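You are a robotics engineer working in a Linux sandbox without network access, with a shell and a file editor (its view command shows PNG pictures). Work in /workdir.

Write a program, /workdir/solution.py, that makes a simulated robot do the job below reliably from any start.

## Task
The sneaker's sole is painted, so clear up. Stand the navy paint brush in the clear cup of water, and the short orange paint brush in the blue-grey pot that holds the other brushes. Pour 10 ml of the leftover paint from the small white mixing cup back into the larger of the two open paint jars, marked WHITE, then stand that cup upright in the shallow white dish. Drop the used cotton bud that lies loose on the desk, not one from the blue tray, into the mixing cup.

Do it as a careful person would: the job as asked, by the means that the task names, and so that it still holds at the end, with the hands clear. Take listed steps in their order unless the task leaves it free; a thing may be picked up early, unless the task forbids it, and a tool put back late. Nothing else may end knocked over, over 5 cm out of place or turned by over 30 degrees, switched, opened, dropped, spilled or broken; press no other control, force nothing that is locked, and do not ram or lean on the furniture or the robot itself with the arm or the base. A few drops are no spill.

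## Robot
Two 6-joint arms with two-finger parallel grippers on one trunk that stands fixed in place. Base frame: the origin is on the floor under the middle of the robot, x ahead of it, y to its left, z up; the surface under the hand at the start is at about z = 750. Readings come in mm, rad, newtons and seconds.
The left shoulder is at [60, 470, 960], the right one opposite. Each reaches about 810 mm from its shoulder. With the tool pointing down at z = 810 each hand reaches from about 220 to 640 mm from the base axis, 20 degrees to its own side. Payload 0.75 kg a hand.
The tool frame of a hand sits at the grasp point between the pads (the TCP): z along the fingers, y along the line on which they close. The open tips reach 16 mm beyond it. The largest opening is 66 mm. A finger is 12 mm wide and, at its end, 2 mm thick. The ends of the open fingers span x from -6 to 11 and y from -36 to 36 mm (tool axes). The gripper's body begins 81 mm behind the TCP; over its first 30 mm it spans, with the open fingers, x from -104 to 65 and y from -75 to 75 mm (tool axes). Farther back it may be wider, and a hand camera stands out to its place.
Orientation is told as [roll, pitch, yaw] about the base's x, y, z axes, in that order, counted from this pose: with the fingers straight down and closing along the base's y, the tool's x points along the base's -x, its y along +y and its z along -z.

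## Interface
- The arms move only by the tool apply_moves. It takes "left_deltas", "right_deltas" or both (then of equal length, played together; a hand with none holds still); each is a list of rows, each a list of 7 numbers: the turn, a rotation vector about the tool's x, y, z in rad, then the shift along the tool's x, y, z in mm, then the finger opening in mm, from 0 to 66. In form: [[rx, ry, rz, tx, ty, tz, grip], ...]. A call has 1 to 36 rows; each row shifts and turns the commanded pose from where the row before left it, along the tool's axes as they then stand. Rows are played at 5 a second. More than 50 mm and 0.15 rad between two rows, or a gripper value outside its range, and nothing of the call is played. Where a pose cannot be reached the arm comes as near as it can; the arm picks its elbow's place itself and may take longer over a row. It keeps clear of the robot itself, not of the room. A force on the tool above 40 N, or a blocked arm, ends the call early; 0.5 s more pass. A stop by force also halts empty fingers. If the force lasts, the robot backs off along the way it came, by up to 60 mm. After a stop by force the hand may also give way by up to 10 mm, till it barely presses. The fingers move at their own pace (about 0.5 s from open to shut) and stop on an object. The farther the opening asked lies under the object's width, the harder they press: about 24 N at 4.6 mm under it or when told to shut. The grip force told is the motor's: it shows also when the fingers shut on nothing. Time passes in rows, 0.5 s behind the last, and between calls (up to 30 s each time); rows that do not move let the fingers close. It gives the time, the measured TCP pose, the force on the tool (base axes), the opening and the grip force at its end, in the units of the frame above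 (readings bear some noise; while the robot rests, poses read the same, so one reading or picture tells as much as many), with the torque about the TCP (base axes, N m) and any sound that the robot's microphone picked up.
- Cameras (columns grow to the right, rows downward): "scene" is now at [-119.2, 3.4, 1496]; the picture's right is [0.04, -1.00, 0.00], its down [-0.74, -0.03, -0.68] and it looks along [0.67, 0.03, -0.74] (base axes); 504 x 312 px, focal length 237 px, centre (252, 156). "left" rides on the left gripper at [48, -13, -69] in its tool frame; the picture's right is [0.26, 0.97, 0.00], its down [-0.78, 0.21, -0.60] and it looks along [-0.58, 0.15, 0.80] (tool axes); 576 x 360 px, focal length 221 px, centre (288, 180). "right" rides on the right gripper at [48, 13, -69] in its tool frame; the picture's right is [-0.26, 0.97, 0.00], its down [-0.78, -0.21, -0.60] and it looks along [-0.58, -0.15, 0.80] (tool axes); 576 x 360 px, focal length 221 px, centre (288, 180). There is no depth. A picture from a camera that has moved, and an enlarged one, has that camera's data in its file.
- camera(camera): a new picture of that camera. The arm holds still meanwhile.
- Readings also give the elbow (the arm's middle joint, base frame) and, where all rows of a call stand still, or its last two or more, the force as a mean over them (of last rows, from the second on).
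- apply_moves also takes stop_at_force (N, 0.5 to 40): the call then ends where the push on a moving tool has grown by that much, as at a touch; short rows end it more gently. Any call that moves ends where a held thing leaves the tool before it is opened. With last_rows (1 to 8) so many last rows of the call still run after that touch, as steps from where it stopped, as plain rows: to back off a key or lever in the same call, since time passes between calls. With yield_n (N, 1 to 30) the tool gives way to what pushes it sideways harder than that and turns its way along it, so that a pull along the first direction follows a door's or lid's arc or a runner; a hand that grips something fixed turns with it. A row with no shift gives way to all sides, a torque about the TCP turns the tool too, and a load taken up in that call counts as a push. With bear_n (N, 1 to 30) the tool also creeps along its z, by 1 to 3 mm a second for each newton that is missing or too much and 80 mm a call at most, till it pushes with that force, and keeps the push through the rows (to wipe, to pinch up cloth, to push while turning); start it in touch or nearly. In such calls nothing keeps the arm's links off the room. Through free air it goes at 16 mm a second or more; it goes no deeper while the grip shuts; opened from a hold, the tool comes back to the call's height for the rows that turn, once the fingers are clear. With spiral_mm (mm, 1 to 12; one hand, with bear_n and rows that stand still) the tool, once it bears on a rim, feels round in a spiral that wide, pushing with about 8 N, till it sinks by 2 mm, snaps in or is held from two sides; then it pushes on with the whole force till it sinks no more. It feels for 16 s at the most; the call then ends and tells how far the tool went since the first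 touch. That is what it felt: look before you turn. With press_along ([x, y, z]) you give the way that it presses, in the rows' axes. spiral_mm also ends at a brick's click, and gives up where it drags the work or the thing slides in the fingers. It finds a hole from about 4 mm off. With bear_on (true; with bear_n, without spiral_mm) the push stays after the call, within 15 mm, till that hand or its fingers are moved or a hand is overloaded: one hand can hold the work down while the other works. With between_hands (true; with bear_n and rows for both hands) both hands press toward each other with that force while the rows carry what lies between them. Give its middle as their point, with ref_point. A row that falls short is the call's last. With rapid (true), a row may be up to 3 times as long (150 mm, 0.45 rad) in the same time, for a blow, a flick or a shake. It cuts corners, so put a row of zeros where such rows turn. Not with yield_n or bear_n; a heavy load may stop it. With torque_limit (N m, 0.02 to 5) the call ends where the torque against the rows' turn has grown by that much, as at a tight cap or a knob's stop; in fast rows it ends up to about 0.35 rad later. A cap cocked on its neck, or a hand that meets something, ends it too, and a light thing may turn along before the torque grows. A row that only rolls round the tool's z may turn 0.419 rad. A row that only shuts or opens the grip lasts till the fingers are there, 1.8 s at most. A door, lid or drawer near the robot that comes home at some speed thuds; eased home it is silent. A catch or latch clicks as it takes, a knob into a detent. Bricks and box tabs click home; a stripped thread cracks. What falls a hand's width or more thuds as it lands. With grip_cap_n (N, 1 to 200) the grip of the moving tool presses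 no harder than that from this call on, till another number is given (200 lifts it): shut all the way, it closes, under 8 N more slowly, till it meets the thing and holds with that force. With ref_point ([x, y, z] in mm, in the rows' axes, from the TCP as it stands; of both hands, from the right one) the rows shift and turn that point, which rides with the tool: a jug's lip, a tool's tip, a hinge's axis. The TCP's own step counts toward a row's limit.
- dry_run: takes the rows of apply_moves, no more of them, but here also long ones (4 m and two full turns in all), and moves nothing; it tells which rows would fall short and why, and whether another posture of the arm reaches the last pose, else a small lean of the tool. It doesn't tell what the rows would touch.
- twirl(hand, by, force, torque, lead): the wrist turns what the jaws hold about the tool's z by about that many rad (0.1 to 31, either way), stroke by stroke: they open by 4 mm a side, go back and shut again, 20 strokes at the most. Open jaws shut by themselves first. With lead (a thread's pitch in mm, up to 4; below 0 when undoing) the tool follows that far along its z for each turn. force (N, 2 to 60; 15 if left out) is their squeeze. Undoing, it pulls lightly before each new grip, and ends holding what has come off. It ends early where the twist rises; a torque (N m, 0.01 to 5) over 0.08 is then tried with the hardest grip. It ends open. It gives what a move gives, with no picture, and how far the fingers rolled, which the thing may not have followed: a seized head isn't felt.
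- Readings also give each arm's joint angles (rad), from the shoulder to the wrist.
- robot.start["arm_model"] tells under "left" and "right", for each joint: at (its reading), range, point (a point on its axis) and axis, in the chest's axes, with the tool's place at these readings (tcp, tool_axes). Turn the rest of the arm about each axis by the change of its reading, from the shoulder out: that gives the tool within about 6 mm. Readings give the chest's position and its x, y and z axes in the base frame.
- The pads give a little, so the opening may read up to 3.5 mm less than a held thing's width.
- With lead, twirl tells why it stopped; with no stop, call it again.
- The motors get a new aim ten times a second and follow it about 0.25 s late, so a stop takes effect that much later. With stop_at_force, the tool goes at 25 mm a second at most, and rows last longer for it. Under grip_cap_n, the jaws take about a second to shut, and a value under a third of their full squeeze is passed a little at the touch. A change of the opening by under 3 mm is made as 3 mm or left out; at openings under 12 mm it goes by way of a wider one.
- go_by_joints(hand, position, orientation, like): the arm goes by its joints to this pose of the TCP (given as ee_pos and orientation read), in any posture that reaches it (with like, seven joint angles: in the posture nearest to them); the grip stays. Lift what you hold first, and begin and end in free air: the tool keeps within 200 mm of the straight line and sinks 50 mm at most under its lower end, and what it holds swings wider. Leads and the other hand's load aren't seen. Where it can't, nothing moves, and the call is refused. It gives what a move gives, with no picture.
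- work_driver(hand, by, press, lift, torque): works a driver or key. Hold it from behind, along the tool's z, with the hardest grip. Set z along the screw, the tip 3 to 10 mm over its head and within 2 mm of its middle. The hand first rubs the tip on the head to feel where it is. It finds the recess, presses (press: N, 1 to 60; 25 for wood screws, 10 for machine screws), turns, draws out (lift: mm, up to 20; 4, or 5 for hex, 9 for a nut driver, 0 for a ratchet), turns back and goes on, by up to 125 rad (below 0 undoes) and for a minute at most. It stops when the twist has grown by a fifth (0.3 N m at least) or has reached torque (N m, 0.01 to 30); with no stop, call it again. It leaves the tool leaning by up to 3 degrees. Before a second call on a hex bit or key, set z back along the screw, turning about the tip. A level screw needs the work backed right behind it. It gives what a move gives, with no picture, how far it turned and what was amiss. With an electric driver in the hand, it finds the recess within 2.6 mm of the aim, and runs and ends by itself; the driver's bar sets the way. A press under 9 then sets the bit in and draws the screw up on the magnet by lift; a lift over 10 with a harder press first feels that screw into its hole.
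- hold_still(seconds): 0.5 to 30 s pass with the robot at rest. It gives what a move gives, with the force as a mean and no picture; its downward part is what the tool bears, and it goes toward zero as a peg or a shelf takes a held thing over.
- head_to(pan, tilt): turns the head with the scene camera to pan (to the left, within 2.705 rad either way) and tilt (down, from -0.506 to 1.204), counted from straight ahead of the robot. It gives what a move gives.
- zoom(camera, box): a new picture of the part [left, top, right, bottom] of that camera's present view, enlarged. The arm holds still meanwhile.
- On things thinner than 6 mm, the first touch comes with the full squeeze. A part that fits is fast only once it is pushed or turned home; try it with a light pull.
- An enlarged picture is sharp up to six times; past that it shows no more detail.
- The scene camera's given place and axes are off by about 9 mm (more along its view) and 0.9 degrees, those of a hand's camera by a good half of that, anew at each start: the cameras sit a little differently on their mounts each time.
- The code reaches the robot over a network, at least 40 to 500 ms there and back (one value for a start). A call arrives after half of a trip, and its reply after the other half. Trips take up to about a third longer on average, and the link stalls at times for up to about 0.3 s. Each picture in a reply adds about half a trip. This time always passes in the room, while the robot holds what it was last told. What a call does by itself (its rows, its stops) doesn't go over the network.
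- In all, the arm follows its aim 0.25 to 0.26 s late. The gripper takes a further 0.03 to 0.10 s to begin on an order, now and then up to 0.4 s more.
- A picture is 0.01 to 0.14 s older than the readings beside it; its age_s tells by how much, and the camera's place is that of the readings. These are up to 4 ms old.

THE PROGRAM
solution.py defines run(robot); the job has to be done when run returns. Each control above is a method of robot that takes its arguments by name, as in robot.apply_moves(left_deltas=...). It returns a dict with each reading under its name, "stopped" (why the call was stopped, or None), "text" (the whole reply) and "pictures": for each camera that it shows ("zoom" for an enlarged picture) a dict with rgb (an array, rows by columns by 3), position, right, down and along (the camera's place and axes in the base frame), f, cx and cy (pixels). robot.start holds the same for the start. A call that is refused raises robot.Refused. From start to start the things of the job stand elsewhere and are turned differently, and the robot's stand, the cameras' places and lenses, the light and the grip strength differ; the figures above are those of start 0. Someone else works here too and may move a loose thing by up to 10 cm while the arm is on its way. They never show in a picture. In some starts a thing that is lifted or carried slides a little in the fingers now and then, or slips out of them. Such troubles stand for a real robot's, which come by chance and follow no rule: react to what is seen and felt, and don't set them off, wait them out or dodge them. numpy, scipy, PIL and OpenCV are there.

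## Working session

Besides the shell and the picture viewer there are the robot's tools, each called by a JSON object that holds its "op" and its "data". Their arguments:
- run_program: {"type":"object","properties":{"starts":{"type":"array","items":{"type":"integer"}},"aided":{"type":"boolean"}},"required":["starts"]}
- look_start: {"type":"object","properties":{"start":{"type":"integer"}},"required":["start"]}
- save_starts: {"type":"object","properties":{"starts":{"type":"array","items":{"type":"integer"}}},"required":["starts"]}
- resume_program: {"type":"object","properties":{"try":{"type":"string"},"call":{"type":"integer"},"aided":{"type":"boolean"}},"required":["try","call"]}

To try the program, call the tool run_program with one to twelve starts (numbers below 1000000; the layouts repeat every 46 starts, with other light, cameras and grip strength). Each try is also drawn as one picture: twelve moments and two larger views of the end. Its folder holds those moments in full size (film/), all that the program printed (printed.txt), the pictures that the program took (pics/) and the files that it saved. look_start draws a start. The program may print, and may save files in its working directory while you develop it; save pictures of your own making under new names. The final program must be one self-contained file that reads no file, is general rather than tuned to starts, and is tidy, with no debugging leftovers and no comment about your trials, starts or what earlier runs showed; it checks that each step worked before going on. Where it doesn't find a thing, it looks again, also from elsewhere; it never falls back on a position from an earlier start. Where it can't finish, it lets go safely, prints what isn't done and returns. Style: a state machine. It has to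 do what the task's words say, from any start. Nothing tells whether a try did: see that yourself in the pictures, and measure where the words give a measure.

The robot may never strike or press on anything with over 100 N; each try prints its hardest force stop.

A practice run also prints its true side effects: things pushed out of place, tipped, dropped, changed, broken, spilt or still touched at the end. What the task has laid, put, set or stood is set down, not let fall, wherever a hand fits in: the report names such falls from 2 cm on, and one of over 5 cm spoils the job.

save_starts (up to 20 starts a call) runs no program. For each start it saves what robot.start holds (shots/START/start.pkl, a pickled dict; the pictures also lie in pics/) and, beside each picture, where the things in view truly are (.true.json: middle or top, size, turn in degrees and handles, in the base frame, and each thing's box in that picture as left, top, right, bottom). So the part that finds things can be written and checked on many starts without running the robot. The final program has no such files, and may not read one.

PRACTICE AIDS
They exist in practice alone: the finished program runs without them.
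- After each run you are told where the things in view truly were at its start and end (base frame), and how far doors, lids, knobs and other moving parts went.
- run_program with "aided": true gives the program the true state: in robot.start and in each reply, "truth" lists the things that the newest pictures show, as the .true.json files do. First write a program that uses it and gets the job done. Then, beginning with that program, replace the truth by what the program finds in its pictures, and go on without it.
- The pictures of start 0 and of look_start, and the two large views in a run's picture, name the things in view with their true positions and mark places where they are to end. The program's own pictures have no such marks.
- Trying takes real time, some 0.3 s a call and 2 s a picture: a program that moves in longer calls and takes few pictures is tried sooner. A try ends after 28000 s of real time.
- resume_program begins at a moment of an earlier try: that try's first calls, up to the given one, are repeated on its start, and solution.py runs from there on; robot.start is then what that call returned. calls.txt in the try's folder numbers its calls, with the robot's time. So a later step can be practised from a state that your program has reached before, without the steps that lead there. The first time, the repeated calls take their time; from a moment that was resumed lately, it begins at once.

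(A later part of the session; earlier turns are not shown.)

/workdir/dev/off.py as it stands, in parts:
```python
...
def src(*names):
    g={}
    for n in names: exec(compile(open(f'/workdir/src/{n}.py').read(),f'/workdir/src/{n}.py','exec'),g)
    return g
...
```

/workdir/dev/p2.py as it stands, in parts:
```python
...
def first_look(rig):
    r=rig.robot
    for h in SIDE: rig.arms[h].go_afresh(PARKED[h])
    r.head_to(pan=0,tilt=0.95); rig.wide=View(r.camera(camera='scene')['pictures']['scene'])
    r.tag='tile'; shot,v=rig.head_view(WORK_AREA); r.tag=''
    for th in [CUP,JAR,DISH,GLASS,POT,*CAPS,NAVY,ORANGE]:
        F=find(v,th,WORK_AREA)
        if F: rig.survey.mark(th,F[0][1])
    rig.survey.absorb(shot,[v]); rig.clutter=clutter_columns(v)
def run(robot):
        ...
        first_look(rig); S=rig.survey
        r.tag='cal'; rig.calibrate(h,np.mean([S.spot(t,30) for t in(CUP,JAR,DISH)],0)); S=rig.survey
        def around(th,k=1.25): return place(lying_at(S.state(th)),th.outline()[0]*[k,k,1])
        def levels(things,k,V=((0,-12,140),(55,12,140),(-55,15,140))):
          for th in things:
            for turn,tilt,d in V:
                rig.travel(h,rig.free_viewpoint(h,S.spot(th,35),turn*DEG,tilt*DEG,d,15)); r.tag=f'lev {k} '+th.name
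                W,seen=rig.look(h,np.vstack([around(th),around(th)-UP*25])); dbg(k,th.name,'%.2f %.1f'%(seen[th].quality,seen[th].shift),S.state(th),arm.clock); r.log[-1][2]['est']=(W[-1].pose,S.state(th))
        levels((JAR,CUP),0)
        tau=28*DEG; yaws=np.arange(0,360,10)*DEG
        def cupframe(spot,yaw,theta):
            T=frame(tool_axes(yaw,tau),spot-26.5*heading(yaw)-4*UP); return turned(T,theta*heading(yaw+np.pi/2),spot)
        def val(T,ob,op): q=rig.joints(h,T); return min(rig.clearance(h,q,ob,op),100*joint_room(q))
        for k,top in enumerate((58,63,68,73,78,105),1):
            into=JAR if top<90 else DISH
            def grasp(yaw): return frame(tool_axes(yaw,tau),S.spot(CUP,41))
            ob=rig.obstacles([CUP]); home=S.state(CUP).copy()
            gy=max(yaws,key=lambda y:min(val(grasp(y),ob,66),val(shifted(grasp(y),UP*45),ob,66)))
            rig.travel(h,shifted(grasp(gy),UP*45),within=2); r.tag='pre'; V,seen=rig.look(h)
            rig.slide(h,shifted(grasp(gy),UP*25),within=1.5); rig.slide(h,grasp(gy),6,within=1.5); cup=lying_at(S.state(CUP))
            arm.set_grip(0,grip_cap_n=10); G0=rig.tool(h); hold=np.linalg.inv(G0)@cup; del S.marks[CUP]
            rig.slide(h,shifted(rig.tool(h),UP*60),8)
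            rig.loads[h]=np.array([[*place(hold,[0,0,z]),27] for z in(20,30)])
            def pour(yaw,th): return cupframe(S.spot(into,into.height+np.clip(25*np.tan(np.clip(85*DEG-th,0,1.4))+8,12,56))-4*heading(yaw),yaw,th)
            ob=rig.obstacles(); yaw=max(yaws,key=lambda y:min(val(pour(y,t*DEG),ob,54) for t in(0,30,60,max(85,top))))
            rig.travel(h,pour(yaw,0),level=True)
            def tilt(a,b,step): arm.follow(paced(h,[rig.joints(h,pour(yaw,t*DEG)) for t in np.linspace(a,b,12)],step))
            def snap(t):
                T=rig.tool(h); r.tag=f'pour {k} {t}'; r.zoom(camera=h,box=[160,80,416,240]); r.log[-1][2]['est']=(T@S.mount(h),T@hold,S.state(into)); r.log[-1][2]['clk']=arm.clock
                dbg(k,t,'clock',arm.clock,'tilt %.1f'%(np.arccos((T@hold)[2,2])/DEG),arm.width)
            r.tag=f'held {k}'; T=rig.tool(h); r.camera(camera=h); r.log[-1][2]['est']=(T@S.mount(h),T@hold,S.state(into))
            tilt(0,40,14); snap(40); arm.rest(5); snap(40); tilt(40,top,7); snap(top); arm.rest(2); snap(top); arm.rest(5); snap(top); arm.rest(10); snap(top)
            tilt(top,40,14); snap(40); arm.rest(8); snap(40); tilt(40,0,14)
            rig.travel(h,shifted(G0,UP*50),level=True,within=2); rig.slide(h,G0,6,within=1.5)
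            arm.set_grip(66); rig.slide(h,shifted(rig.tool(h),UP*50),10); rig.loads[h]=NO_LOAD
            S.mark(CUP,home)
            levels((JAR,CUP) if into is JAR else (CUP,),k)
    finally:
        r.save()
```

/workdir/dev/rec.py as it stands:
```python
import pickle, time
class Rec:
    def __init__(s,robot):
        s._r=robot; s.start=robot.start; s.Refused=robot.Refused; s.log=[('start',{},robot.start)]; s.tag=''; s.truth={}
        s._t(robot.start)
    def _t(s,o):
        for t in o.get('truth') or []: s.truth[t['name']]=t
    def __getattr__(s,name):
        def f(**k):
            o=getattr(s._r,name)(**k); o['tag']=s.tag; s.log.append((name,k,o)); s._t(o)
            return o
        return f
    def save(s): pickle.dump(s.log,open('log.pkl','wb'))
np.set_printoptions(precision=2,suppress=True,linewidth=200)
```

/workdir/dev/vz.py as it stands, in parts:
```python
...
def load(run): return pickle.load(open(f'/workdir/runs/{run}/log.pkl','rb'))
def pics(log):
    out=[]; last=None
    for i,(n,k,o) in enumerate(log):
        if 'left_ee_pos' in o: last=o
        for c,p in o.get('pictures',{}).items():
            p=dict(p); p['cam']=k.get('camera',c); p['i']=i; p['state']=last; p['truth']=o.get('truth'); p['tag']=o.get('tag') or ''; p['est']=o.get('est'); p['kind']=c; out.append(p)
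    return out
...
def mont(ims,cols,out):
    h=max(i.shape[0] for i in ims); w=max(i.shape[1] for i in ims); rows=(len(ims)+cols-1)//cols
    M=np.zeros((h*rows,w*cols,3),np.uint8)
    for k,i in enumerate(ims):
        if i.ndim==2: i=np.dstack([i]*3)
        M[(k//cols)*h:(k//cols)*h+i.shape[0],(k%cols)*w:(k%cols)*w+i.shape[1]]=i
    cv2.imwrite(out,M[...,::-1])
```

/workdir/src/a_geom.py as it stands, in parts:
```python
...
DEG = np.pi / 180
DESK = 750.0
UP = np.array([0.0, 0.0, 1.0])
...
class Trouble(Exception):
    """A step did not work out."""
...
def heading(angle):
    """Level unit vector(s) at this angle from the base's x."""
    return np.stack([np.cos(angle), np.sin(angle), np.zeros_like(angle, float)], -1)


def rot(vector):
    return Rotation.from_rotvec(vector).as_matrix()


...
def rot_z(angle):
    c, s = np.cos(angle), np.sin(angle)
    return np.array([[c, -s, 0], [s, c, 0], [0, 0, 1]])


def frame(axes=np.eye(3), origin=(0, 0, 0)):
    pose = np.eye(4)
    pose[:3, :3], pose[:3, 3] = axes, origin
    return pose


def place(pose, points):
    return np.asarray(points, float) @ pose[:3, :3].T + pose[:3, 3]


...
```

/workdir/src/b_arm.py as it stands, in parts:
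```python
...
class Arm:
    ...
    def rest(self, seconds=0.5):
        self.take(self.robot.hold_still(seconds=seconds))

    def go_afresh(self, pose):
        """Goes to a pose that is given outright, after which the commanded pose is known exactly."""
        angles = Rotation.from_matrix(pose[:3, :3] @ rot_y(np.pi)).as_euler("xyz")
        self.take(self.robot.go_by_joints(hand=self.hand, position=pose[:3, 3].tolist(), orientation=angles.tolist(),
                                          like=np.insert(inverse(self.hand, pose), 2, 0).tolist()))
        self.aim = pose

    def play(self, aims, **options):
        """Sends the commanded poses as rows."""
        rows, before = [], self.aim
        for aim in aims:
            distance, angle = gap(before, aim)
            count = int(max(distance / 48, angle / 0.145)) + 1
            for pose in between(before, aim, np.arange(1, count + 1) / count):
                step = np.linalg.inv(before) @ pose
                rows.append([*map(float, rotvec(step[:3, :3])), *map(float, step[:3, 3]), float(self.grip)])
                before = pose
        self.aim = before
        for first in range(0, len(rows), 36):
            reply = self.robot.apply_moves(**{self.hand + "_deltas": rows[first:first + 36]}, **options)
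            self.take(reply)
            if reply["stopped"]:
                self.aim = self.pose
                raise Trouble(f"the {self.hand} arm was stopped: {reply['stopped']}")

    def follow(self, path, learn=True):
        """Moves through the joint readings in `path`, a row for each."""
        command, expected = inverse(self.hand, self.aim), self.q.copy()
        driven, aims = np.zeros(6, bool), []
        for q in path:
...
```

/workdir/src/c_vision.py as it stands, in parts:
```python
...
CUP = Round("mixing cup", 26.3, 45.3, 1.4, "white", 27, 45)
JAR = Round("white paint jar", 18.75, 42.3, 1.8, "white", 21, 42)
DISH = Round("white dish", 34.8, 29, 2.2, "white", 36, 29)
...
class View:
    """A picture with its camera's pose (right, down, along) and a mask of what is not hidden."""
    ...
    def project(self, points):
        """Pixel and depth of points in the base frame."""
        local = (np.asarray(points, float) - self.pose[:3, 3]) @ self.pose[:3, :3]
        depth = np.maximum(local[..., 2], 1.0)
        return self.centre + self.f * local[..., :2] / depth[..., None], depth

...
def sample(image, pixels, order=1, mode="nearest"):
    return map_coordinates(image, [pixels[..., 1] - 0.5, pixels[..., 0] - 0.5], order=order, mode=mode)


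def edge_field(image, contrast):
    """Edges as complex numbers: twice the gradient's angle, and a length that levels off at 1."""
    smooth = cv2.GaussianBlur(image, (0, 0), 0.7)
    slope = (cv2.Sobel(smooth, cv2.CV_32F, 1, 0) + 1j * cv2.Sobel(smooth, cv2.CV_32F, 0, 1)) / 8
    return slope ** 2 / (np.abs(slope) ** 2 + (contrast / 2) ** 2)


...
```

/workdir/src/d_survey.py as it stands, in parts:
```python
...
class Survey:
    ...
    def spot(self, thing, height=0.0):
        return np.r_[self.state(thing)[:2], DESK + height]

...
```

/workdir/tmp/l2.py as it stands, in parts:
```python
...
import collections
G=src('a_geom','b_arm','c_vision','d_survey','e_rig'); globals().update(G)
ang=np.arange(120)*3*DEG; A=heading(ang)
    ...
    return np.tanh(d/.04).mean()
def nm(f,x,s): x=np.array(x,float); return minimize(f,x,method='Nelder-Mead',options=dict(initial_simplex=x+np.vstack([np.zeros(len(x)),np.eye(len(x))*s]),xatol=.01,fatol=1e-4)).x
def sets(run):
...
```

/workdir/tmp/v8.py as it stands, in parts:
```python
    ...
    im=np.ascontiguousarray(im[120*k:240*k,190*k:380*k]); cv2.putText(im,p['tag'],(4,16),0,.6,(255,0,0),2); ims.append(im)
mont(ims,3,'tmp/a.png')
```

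View /workdir/tmp/lev_008_start1.png

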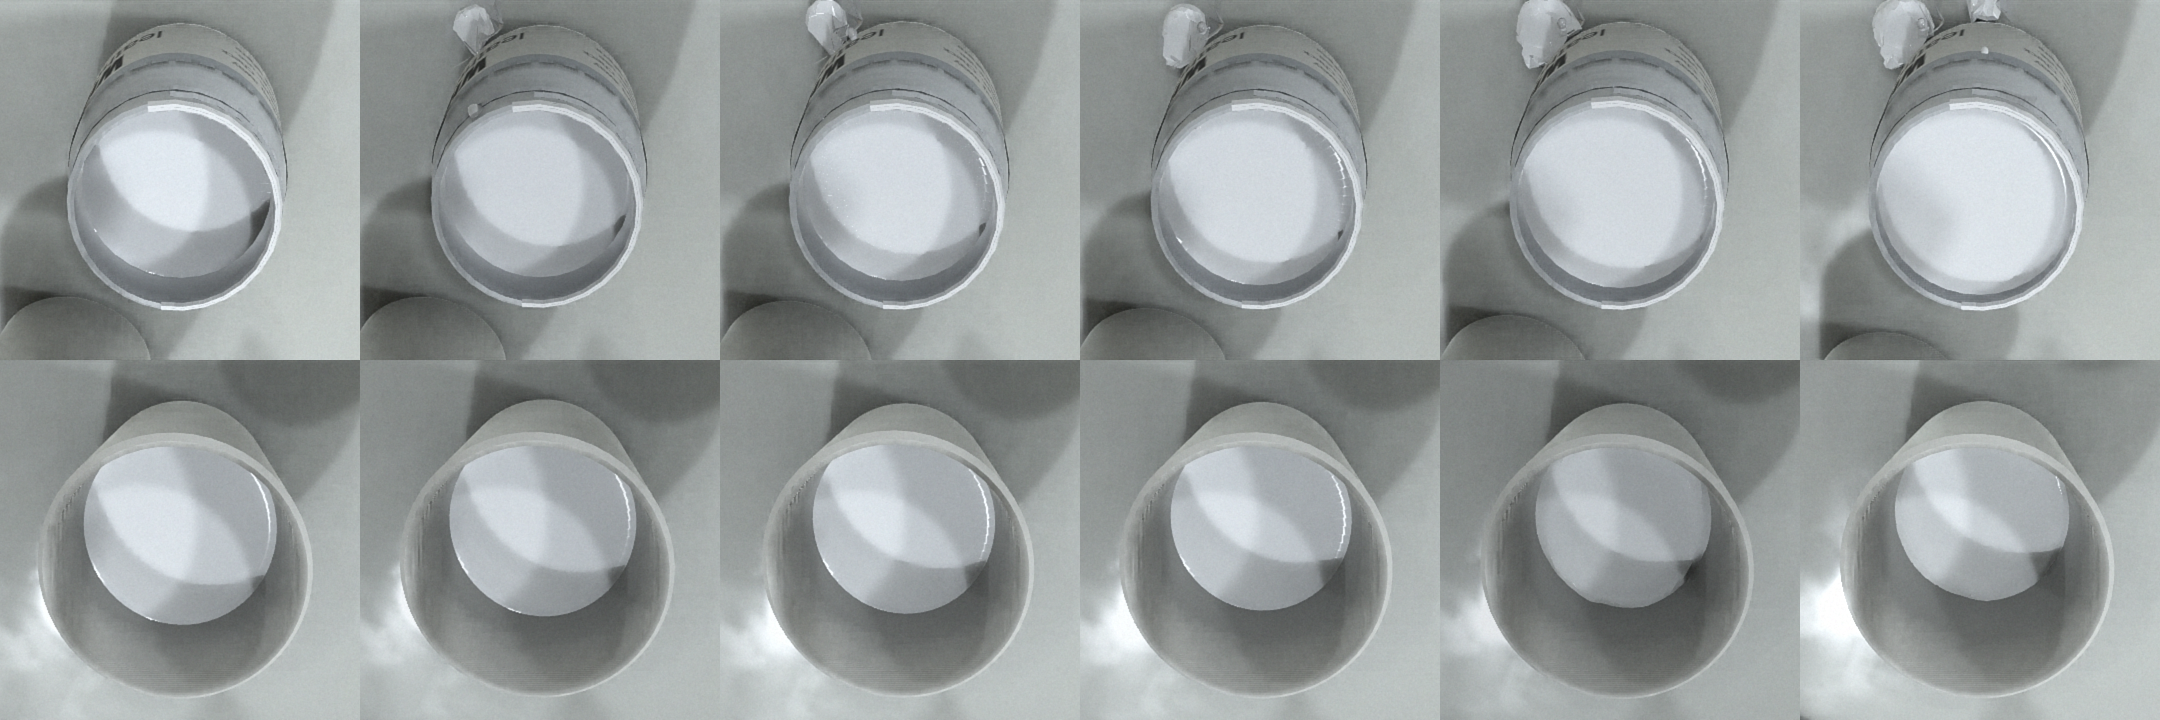

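```bash
cd /workdir && cat > tmp/v9.py <<'E'
from off import *
L=load(sys.argv[1]); ims=[]
for n,k,o in L:
    if n=='zoom' and o['tag'][:4]=='pour' and int(o['tag'].split()[1]) in eval(sys.argv[2]):
        im=cv2.resize(o['pictures']['zoom']['rgb'][60:,70:460],None,fx=.62,fy=.62,interpolation=cv2.INTER_AREA); cv2.putText(im,o['tag'][5:]+' t%.0f'%o['clk'],(4,16),0,.55,(255,0,0),2); ims.append(im)
mont(ims,8,'tmp/a.png')
E
./py tmp/v9.py 008_start1 '(1,2,3,4,5)'
```

```text
(no output)
```

View /workdir/tmp/a.png

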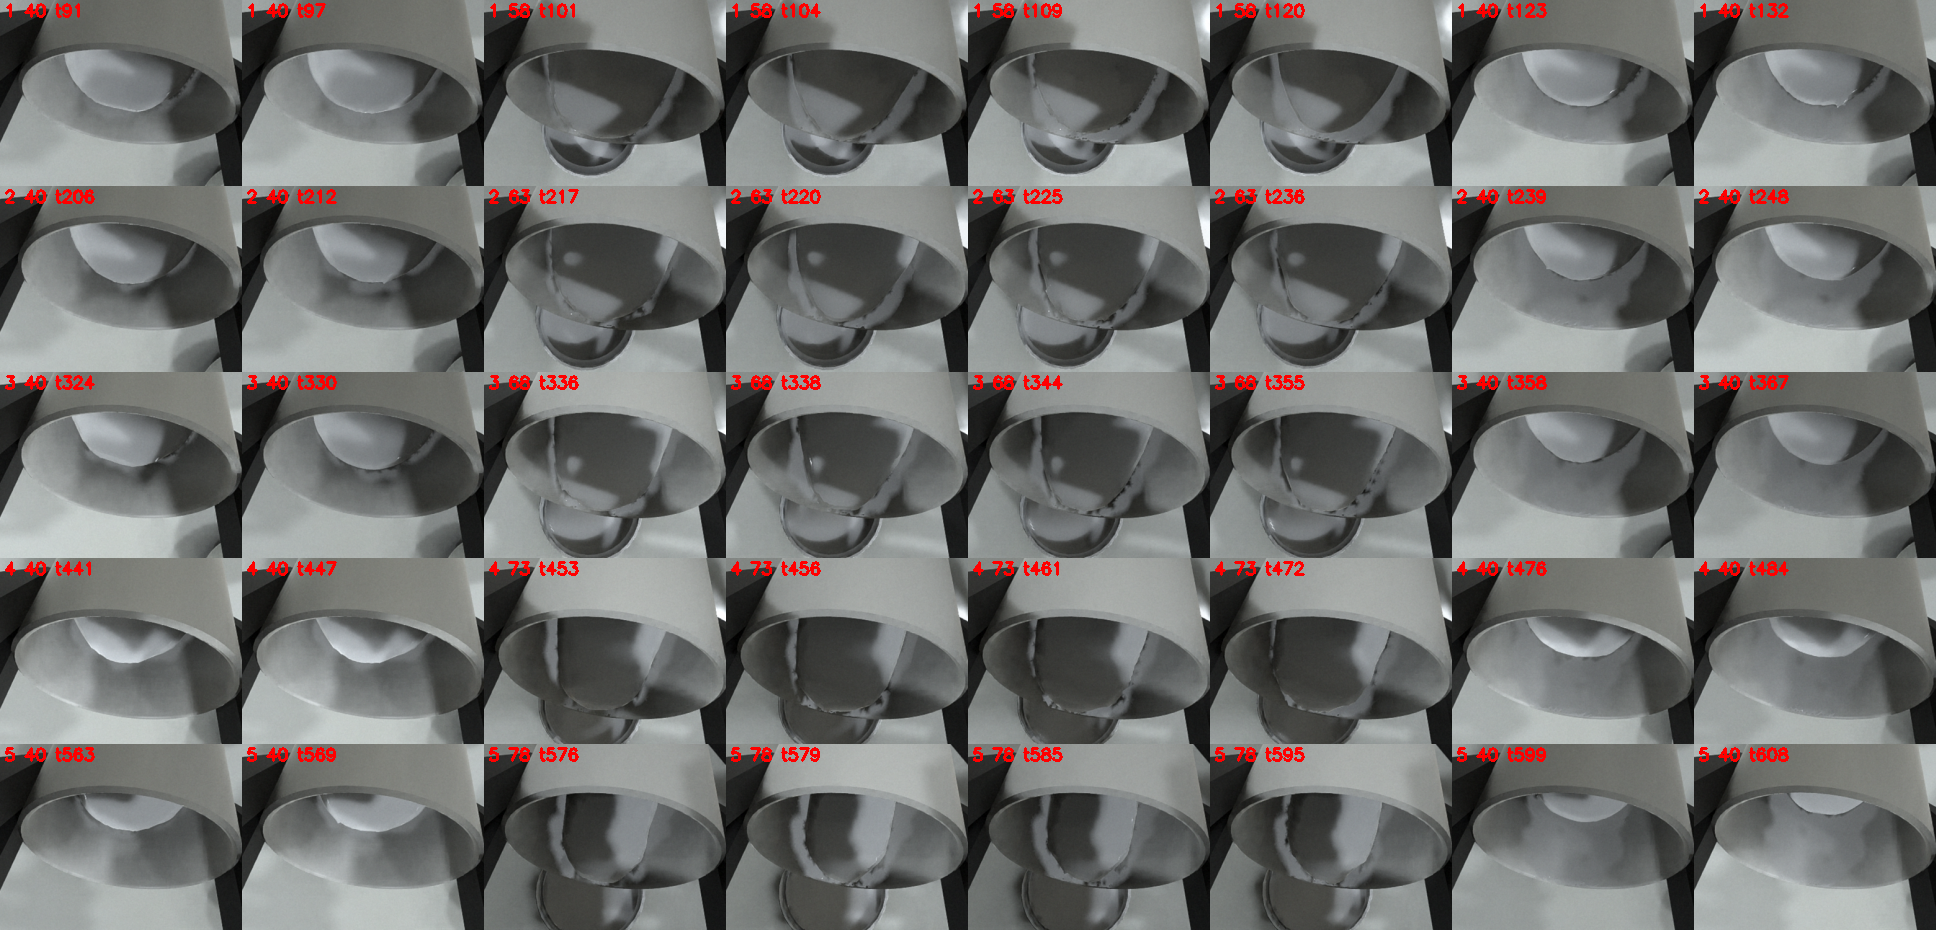

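```bash
cd /workdir && python - <<'E'
import re
s=open('src/b_arm.py').read()
s=s.replace('''                raise Trouble(f"the {self.hand} arm was stopped: {reply['stopped']}")
''','''                raise Trouble(f"the {self.hand} arm was stopped: {reply['stopped']}")
            if "out of reach" in reply["text"]:
                self.aim = self.pose
                self.go_afresh(self.pose)
                raise Trouble(f"the {self.hand} arm fell short of a pose")
''')
open('src/b_arm.py','w').write(s)
s=open('dev/p2.py').read()
s=s.replace("enumerate((58,63,68,73,78,105),1)","enumerate((76,),1)").replace("into=JAR if top<90 else DISH","into=JAR; free=np.array([300.,-10,DESK])")
s=s.replace("cupframe(S.spot(into,into.height+np.clip","cupframe(free+UP*(20+np.clip").replace("levels((JAR,CUP),0)","levels((CUP,),0)").replace("levels((JAR,CUP) if into is JAR else (CUP,),k)","levels((CUP,),k)")
s=s.replace("tilt(0,40,14); snap(40); arm.rest(5); snap(40); tilt(40,top,7); snap(top); arm.rest(2); snap(top); arm.rest(5); snap(top); arm.rest(10); snap(top)","tilt(0,40,14); tilt(40,top,10); arm.rest(8); snap(top)").replace("tilt(top,40,14); snap(40); arm.rest(8); snap(40); tilt(40,0,14)","tilt(top,0,14)")
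open('dev/p3.py','w').write(s)
E
./mk dev/rec.py dev/p3.py
```

```text
(no output)
```

{"op": "run_program", "data": {"starts": [2], "aided": true}}

```text
start 2: the program ran to its end; ended at 143 s after 72 calls; force stops 0; side effects: spilled 10 ml or g; something was spilt; picture: runs/009_start2/film.png
truly, at the start (base frame, mm): navy paint brush middle [303.0, -379.0, 753.0], turned -15.0 degrees; rinsing cup middle [457.0, -94.0, 793.0], turned 133.0 degrees; short orange paint brush middle [324.0, -217.0, 753.0], turned -22.0 degrees; brush pot middle [505.0, -275.0, 800.0], turned 180.0 degrees; mixing cup middle [335.0, 107.0, 773.0], turned 68.0 degrees; white paint jar middle [318.0, 179.0, 771.0], turned -171.0 degrees; white paint dish middle [328.0, 353.0, 764.0], turned -180.0 degrees; cotton bud middle [561.0, 17.0, 752.0], turned -10.0 degrees; red paint brush middle [485.0, -282.0, 838.0], turned 179.0 degrees; yellow paint brush middle [484.0, -269.0, 837.0], turned -178.0 degrees; wax dauber middle [492.0, -192.0, 785.0], turned 180.0 degrees; yellow jar cap middle [484.0, 296.0, 789.0], turned -90.0 degrees; open wax tin middle [590.0, -245.0, 760.0], turned 180.0 degrees; folded cleaning cloth middle [555.0, 160.0, 753.0], its own corners [[617.0, 230.0, 751.0], [610.0, 230.0, 753.0], [611.0, 226.0, 754.0], [615.0, 223.0, 756.0]], 27% lying open; yellow paint jar middle [484.0, 296.0, 771.0], turned -90.0 degrees; red jar cap middle [547.0, 316.0, 789.0], turned -90.0 degrees
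truly, at the end (base frame, mm): navy paint brush middle [303.0, -379.0, 753.0], turned -15.0 degrees; rinsing cup middle [457.0, -94.0, 793.0], turned 133.0 degrees; short orange paint brush middle [324.0, -217.0, 753.0], turned -22.0 degrees; brush pot middle [505.0, -275.0, 800.0], turned 180.0 degrees; mixing cup middle [334.0, 107.0, 773.0], turned 68.0 degrees; white paint jar middle [318.0, 179.0, 771.0], turned -171.0 degrees; white paint dish middle [328.0, 353.0, 764.0], turned -180.0 degrees; cotton bud middle [561.0, 17.0, 752.0], turned -10.0 degrees; yellow jar cap middle [484.0, 296.0, 789.0], turned -90.0 degrees; folded cleaning cloth middle [555.0, 160.0, 753.0], its own corners [[617.0, 230.0, 751.0], [610.0, 230.0, 753.0], [611.0, 226.0, 754.0], [615.0, 223.0, 756.0]], 27% lying open; yellow paint jar middle [484.0, 296.0, 771.0], turned -90.0 degrees; red jar cap middle [547.0, 316.0, 789.0], turned -90.0 degrees; black jar cap middle [486.0, 372.0, 789.0], turned -90.0 degrees; black paint jar middle [486.0, 372.0, 771.0], turned -90.0 degrees; wax dauber middle [492.0, -192.0, 785.0], turned 180.0 degrees; kitchen scale tare button middle [504.0, -655.0, 769.0], slid to -0.0 (shut 0.0, open 2.0)
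truly, parts that move: kitchen scale tare button slides from 0 (shut) to 2 (open) mm: -0 at the start, -0 to -0 on the way, -0 at the end; middle desk drawer slides from 0 (shut) to 220 (open) mm: 0 at the start, 0 to 0 on the way, 0 at the end
```

```bash
cd /workdir && cat runs/009_start2/dbg.txt && ./py tmp/l2.py 009_start2 && cat runs/009_start2/calls.txt | tail -32 | cut -c1-110 | head -20
```

```text
0 mixing cup 0.98 0.0 [332.83 106.4   -0.  ] 40.1
0 mixing cup 0.91 0.0 [333.1  106.53  -0.  ] 45.8
0 mixing cup 0.97 0.0 [333.35 106.72   0.  ] 53.3
1 76 clock 100.5 tilt 75.9 48.8
1 mixing cup 0.97 0.0 [332.39 104.56   0.  ] 128.5
1 mixing cup 0.96 0.3 [332.85 104.73   0.  ] 134.3
1 mixing cup 0.97 0.2 [332.97 104.77   0.  ] 141.9
lev 0 mixing cup [25.79 25.71 25.86] r,depth [21.65 24.01] 2.15 single [23.7 24.  24. ]
lev 1 mixing cup [25.84 25.58 25.85] r,depth [20.75 32.48] 1.19 single [31.5 32.7 37.5]
41 69.1 s apply_moves
42 70.1 s apply_moves
43 71.1 s apply_moves
44 73.3 s apply_moves
45 75.7 s apply_moves
46 78.5 s apply_moves
47 82.0 s apply_moves
48 82.3 s camera
49 86.7 s apply_moves
50 91.7 s apply_moves
51 100.5 s hold_still
52 100.8 s zoom
53 108.0 s apply_moves
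54 111.2 s apply_moves
55 112.2 s apply_moves
56 115.2 s apply_moves
57 116.2 s apply_moves
58 117.3 s apply_moves
59 118.9 s apply_moves
60 121.1 s apply_moves
```

```bash
cd /workdir && cat > tmp/h1.py <<'E'
from off import *
G=src('a_geom','b_arm','c_vision','d_survey','e_rig'); globals().update(G)
def nm(f,x,s): x=np.array(x,float); return minimize(f,x,method='Nelder-Mead',options=dict(initial_simplex=x+np.vstack([np.zeros(len(x)),np.diag(np.ones(len(x))*s)]),xatol=.02,fatol=1e-4,maxfev=1500)).x
def model(eye,rb,ro=27,ri=25.7):
    a=heading(np.arange(48)*np.pi/24); t=np.cross(UP,a); P=[ri*a+45.3*UP,ro*a+45.3*UP]; T=[t,t]
    az=np.arctan2(eye[1],eye[0]); k=(ro-rb)/45.3; w=np.arccos((rb+k*eye[2])/np.hypot(*eye[:2]))
    for s in(1,-1):
        h=heading(az+s*w); z=np.linspace(3,42,16)[:,None]; P.append((rb+k*z)*h+z*UP); T.append(np.tile(k*h+UP,(16,1)))
    b=heading(az+np.linspace(-w,w,24)*.9); P.append(rb*b); T.append(np.cross(UP,b))
    return np.vstack(P),np.vstack(T)
ims=[]
for run in sys.argv[1:]:
  for p in pics(load(run)):
    if p['tag'][:4]!='held' or not p['est'] or p['tag']=='held 6': continue
    cam,cup,_=p['est']; v=View(p); v.pose=cam; eye=place(np.linalg.inv(cup),cam[:3,3])
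    F=edge_field(v.log.mean(2),.06); FF=[cv2.GaussianBlur(F.real,(0,0),b)+1j*cv2.GaussianBlur(F.imag,(0,0),b) for b in(4,2,.7)]
    def pose(x): return cup@frame(origin=[0,0,41])@frame(rot([x[0]*DEG,x[1]*DEG,0]),x[2:5])@frame(origin=[0,0,-41])
    def sc(x,im):
        P,T=model(eye,x[5],27+x[6]); Q=pose(x); u=v.project(place(Q,P))[0]; t=(v.project(place(Q,P+.2*T))[0]-u)@[1,1j]
        return -(sample(im,u)*-np.conj(t/abs(t))**2).real.mean()
    best=None
    for dx,dy in itertools.product((-2.5,0,2.5),repeat=2):
        x=np.array([0,0,dx,dy,0.]); 
        for im in FF[:2]: x=nm(lambda y:sc(np.r_[y,20,0],im),x,1.)
        if best is None or sc(np.r_[x,20,0],FF[1])<best[0]: best=(sc(np.r_[x,20,0],FF[1]),x)
    x=nm(lambda y:sc(np.r_[y,0],FF[2]),np.r_[best[1],20],.5); x=np.r_[x,0]
    yaw=np.arctan2(-eye[1],-eye[0])+12.6/67; R=rot_z(-yaw)
    print(run,p['tag'],'turn(fwd,left)',(R@[x[0],x[1],0])[:2],'shift',R@x[2:5],'rb %.1f'%x[5],'%.2f'%-sc(x,FF[2]))
    im=cv2.resize(p['rgb'],None,fx=2,fy=2,interpolation=cv2.INTER_CUBIC)
    for u in v.project(place(pose(x),model(eye,x[5])[0]))[0]*2: cv2.circle(im,tuple(np.round((u-.5)*16).astype(int)),14,(255,0,0),-1,cv2.LINE_AA,4)
    ims.append(im[80:480,380:760])
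mont(ims[::3],5,'tmp/a.png')
E
./py tmp/h1.py 008_start1 008_start2 008_start3
```

```text
008_start1 held 1 turn(fwd,left) [-0.15 -0.17] shift [ 1.19  0.02 -0.71] rb 21.4 0.69
008_start1 held 2 turn(fwd,left) [-0.27  0.21] shift [ 0.79  0.04 -1.28] rb 21.0 0.70
008_start1 held 3 turn(fwd,left) [-0.57 -1.02] shift [ 0.36 -0.53 -1.  ] rb 20.5 0.67
008_start1 held 4 turn(fwd,left) [-0.06  0.24] shift [ 1.33 -0.08 -1.31] rb 21.0 0.66
008_start1 held 5 turn(fwd,left) [0.33 0.43] shift [ 1.07  1.26 -1.18] rb 20.9 0.66
008_start2 held 1 turn(fwd,left) [-0.73  0.12] shift [ 0.36  1.62 -0.22] rb 20.7 0.66
008_start2 held 2 turn(fwd,left) [-0.26  0.99] shift [ 0.41 -0.39 -0.23] rb 21.3 0.69
008_start2 held 3 turn(fwd,left) [-0.61  0.27] shift [-0.51 -0.74 -0.82] rb 21.3 0.62
008_start2 held 4 turn(fwd,left) [-1.14  0.72] shift [-0.32  0.82  0.35] rb 21.2 0.65
008_start2 held 5 turn(fwd,left) [-0.75  0.81] shift [-0.05  0.44 -0.12] rb 21.2 0.70
008_start3 held 1 turn(fwd,left) [-0.26 -0.42] shift [ 0.89  1.83 -0.59] rb 21.5 0.58
008_start3 held 2 turn(fwd,left) [ -4.82 -13.06] shift [-1.61  1.56 -0.73] rb 21.6 0.63
008_start3 held 3 turn(fwd,left) [-0.35 -0.58] shift [-1.03 -1.31 -1.3 ] rb 21.4 0.66
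008_start3 held 4 turn(fwd,left) [ 0.   -0.26] shift [ 0.93 -1.39 -1.42] rb 21.6 0.63
008_start3 held 5 turn(fwd,left) [-1.13  8.78] shift [ 13.66  -0.93 -11.43] rb 20.0 0.31
```

View /workdir/tmp/a.png

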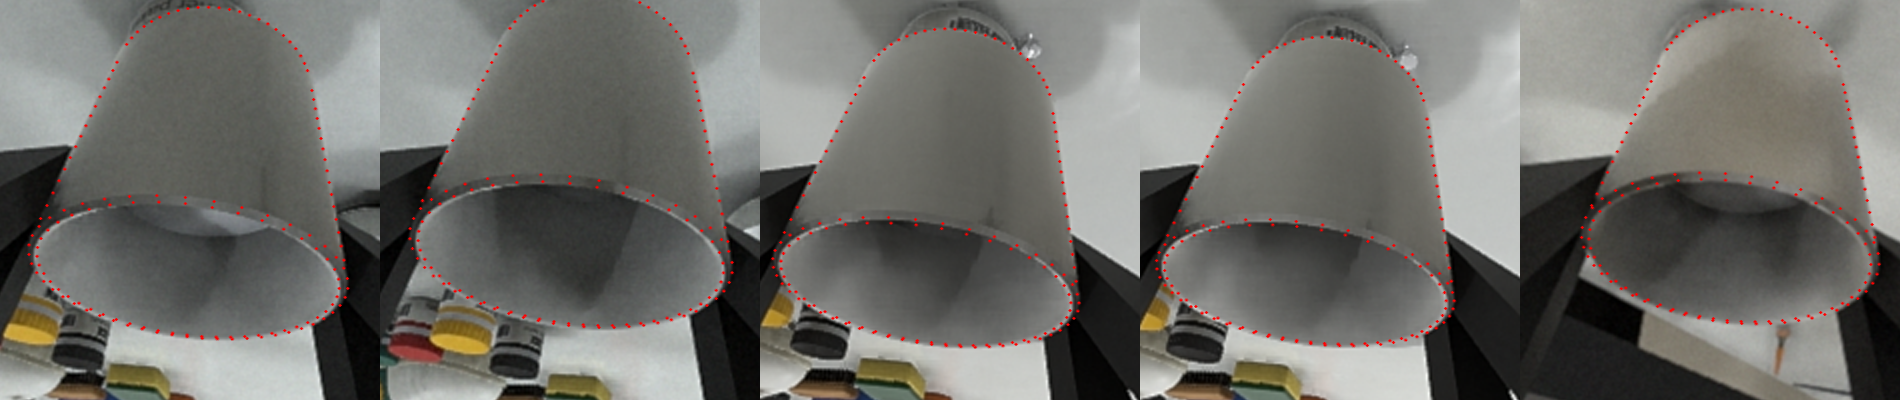

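```bash
cd /workdir && cat > dev/lay.py <<'E'
import json,glob,numpy as np
def layout(s):
    T={}
    for f in sorted(glob.glob(f'/workdir/shots/{s}/pics/*.true.json')):
        for t in json.load(open(f))['things']: T.setdefault(t['name'],t)
    return T
if __name__=='__main__':
    N=['navy paint brush','short orange paint brush','rinsing cup','brush pot','mixing cup','white paint jar','white paint dish','cotton bud']
    for s in range(30):
        T=layout(s); o=f'{s:2d} '
        for n in N:
            t=T.get(n); o+=('-' if t is None else '%d,%d'%tuple(t['centre'][:2])+(',%d'%t['yaw'] if t['size'][0]>2*t['size'][1] else '')).ljust(14 if 'brush'==n[-5:] else 9)
        if 'cotton bud' in T:
            b=np.array(T['cotton bud']['centre'][:2]); o+=' L%d R%d g%d'%(np.hypot(*(b-[60,470])),np.hypot(*(b-[60,-470])),np.hypot(*(b-T['rinsing cup']['centre'][:2])))
        print(o)
    seen={}
    for s in range(30):
        T=layout(s); dy=T['brush pot']['centre'][1]+225; dx=T['brush pot']['centre'][0]-505
        for n,t in T.items():
            if n not in N and 'size' in t and n not in seen and 380<t['centre'][0]-dx<720 and abs(t['centre'][1]-dy)<480 and t['centre'][2]>750: seen[n]=(t['centre'][0]-dx,t['centre'][1]-dy,t['size'][0],t['size'][1],t['foot_top_z'][1],t['yaw'])
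    print('; '.join(f'{n} '+','.join('%d'%x for x in v) for n,v in seen.items()))
E
./py dev/lay.py; python -c "
import pickle,cv2
m=pickle.load(open('/workdir/tmp/head1.pkl','rb')); cv2.imwrite('/workdir/tmp/a.png',m['rgb'][...,::-1])"
```

```text
 0 391,-273,79   296,21,166    490,-2   505,-225 343,189  439,181  314,403  514,84,-163 L595 R716 g89
 1 385,-324,97   287,-37,-86   460,-56  505,-325 391,81   320,89   262,199  556,-80,34 L740 R630 g98
 2 303,-379,-15  324,-217,-22  457,-94  505,-275 335,107  318,179  328,353  561,17,-10 L675 R698 g152
 3 281,-258,-51  260,-68,58    500,-85  505,-275 355,145  402,233  255,275  565,29,105 L670 R709 g131
 4 294,-228,-91  259,-158,-92  477,-119 505,-325 405,-4   440,96   371,257  573,-67,132 L742 R652 g109
 5 371,-282,-1   372,-69,85    488,-12  505,-225 252,189  454,267  360,398  466,126,-107 L532 R721 g139
 6 297,-205,112  286,-47,-161  496,-62  505,-275 426,59   353,127  237,323  -        
 7 269,-318,-39  233,-121,94   452,-55  455,-275 356,-63  268,81   341,289  408,58,131 L539 R632 g121
 8 278,-353,-140 231,-196,109  456,-113 505,-325 242,-55  352,152  295,342  548,-5,-158 L681 R674 g141
 9 282,-379,40   242,-5,0      446,-163 455,-325 250,-107 401,167  241,124  459,-72,145 L673 R563 g91
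10 295,-434,87   308,-222,-36  432,-173 455,-325 388,-78  360,68   269,165  519,-16,57 L668 R645 g179
11 337,-198,132  290,-33,113   588,75   555,-175 428,30   483,273  387,239  590,165,17 L611 R827 g90
12 342,-373,115  343,-69,-120  480,-115 505,-325 238,-61  317,63   238,220  549,-91,112 L744 R618 g73
13 357,-349,-59  260,-174,-95  479,-150 505,-325 264,-35  368,114  290,115  490,-81,-11 L698 R579 g69
14 248,-185,-59  322,-8,-81    455,-64  505,-225 419,71   382,160  402,409  535,26,74 L650 R686 g120
15 279,-247,-103 289,-81,167   477,-164 505,-325 286,12   446,118  243,166  565,26,13 L672 R707 g209
16 268,-363,-36  314,-138,85   496,-113 505,-275 443,-29  391,118  275,369  467,50,-148 L584 R660 g165
17 258,-220,93   369,-42,-156  497,6    505,-225 371,89   445,173  373,328  499,78,10 L588 R702 g72
18 328,-138,-120 462,8,90      539,-103 555,-275 289,124  496,201  281,301  -        
19 301,-312,-180 343,-180,-144 475,-1   505,-225 408,130  357,311  335,425  553,83,-152 L626 R740 g114
20 418,-284,75   408,-95,60    535,58   555,-175 401,32   447,319  298,341  555,151,-8 L588 R794 g95
21 378,-335,-74  284,-196,74   480,-129 505,-325 246,8    419,138  282,196  555,7,161 L677 R687 g155
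22 301,-348,-20  293,-191,96   484,-113 505,-325 250,-50  313,77   352,327  523,2,28  L658 R661 g121
23 246,-268,-64  265,-115,-18  444,-60  455,-275 314,67   396,52   299,273  543,-32,-94 L696 R652 g102
24 313,-309,-134 377,-90,119   472,-175 505,-325 364,37   408,173  353,269  -        
25 327,-90,-64   337,53,165    526,67   555,-175 340,170  419,218  347,305  -        
26 333,-220,-46  255,-77,-149  455,-50  505,-225 257,192  450,254  353,157  520,60,132 L616 R701 g127
27 301,-298,129  302,20,-169   408,-65  455,-225 287,138  360,266  298,421  432,95,71 L528 R676 g161
28 351,-165,-164 341,-85,174   569,9    505,-225 431,-13  398,249  237,188  487,62,-151 L590 R682 g97
29 272,-350,151  374,-154,33   496,-163 505,-325 416,-35  338,81   345,327  -        
red paint brush 485,-232,190,13,920,179; yellow paint brush 484,-219,190,7,920,-178; wax dauber 492,-142,32,32,820,-180; yellow jar cap 484,346,44,43,795,-90; yellow paint jar 484,346,42,42,792,-90; black jar cap 486,422,44,43,795,-90; red jar cap 547,366,44,43,795,-90; red paint jar 547,366,42,42,792,-90; open wax tin 590,-195,74,74,770,180; black paint jar 486,422,42,42,792,-90; brown sneaker 629,-335,285,102,853,-176; grey insole 682,-77,270,88,754,3
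```

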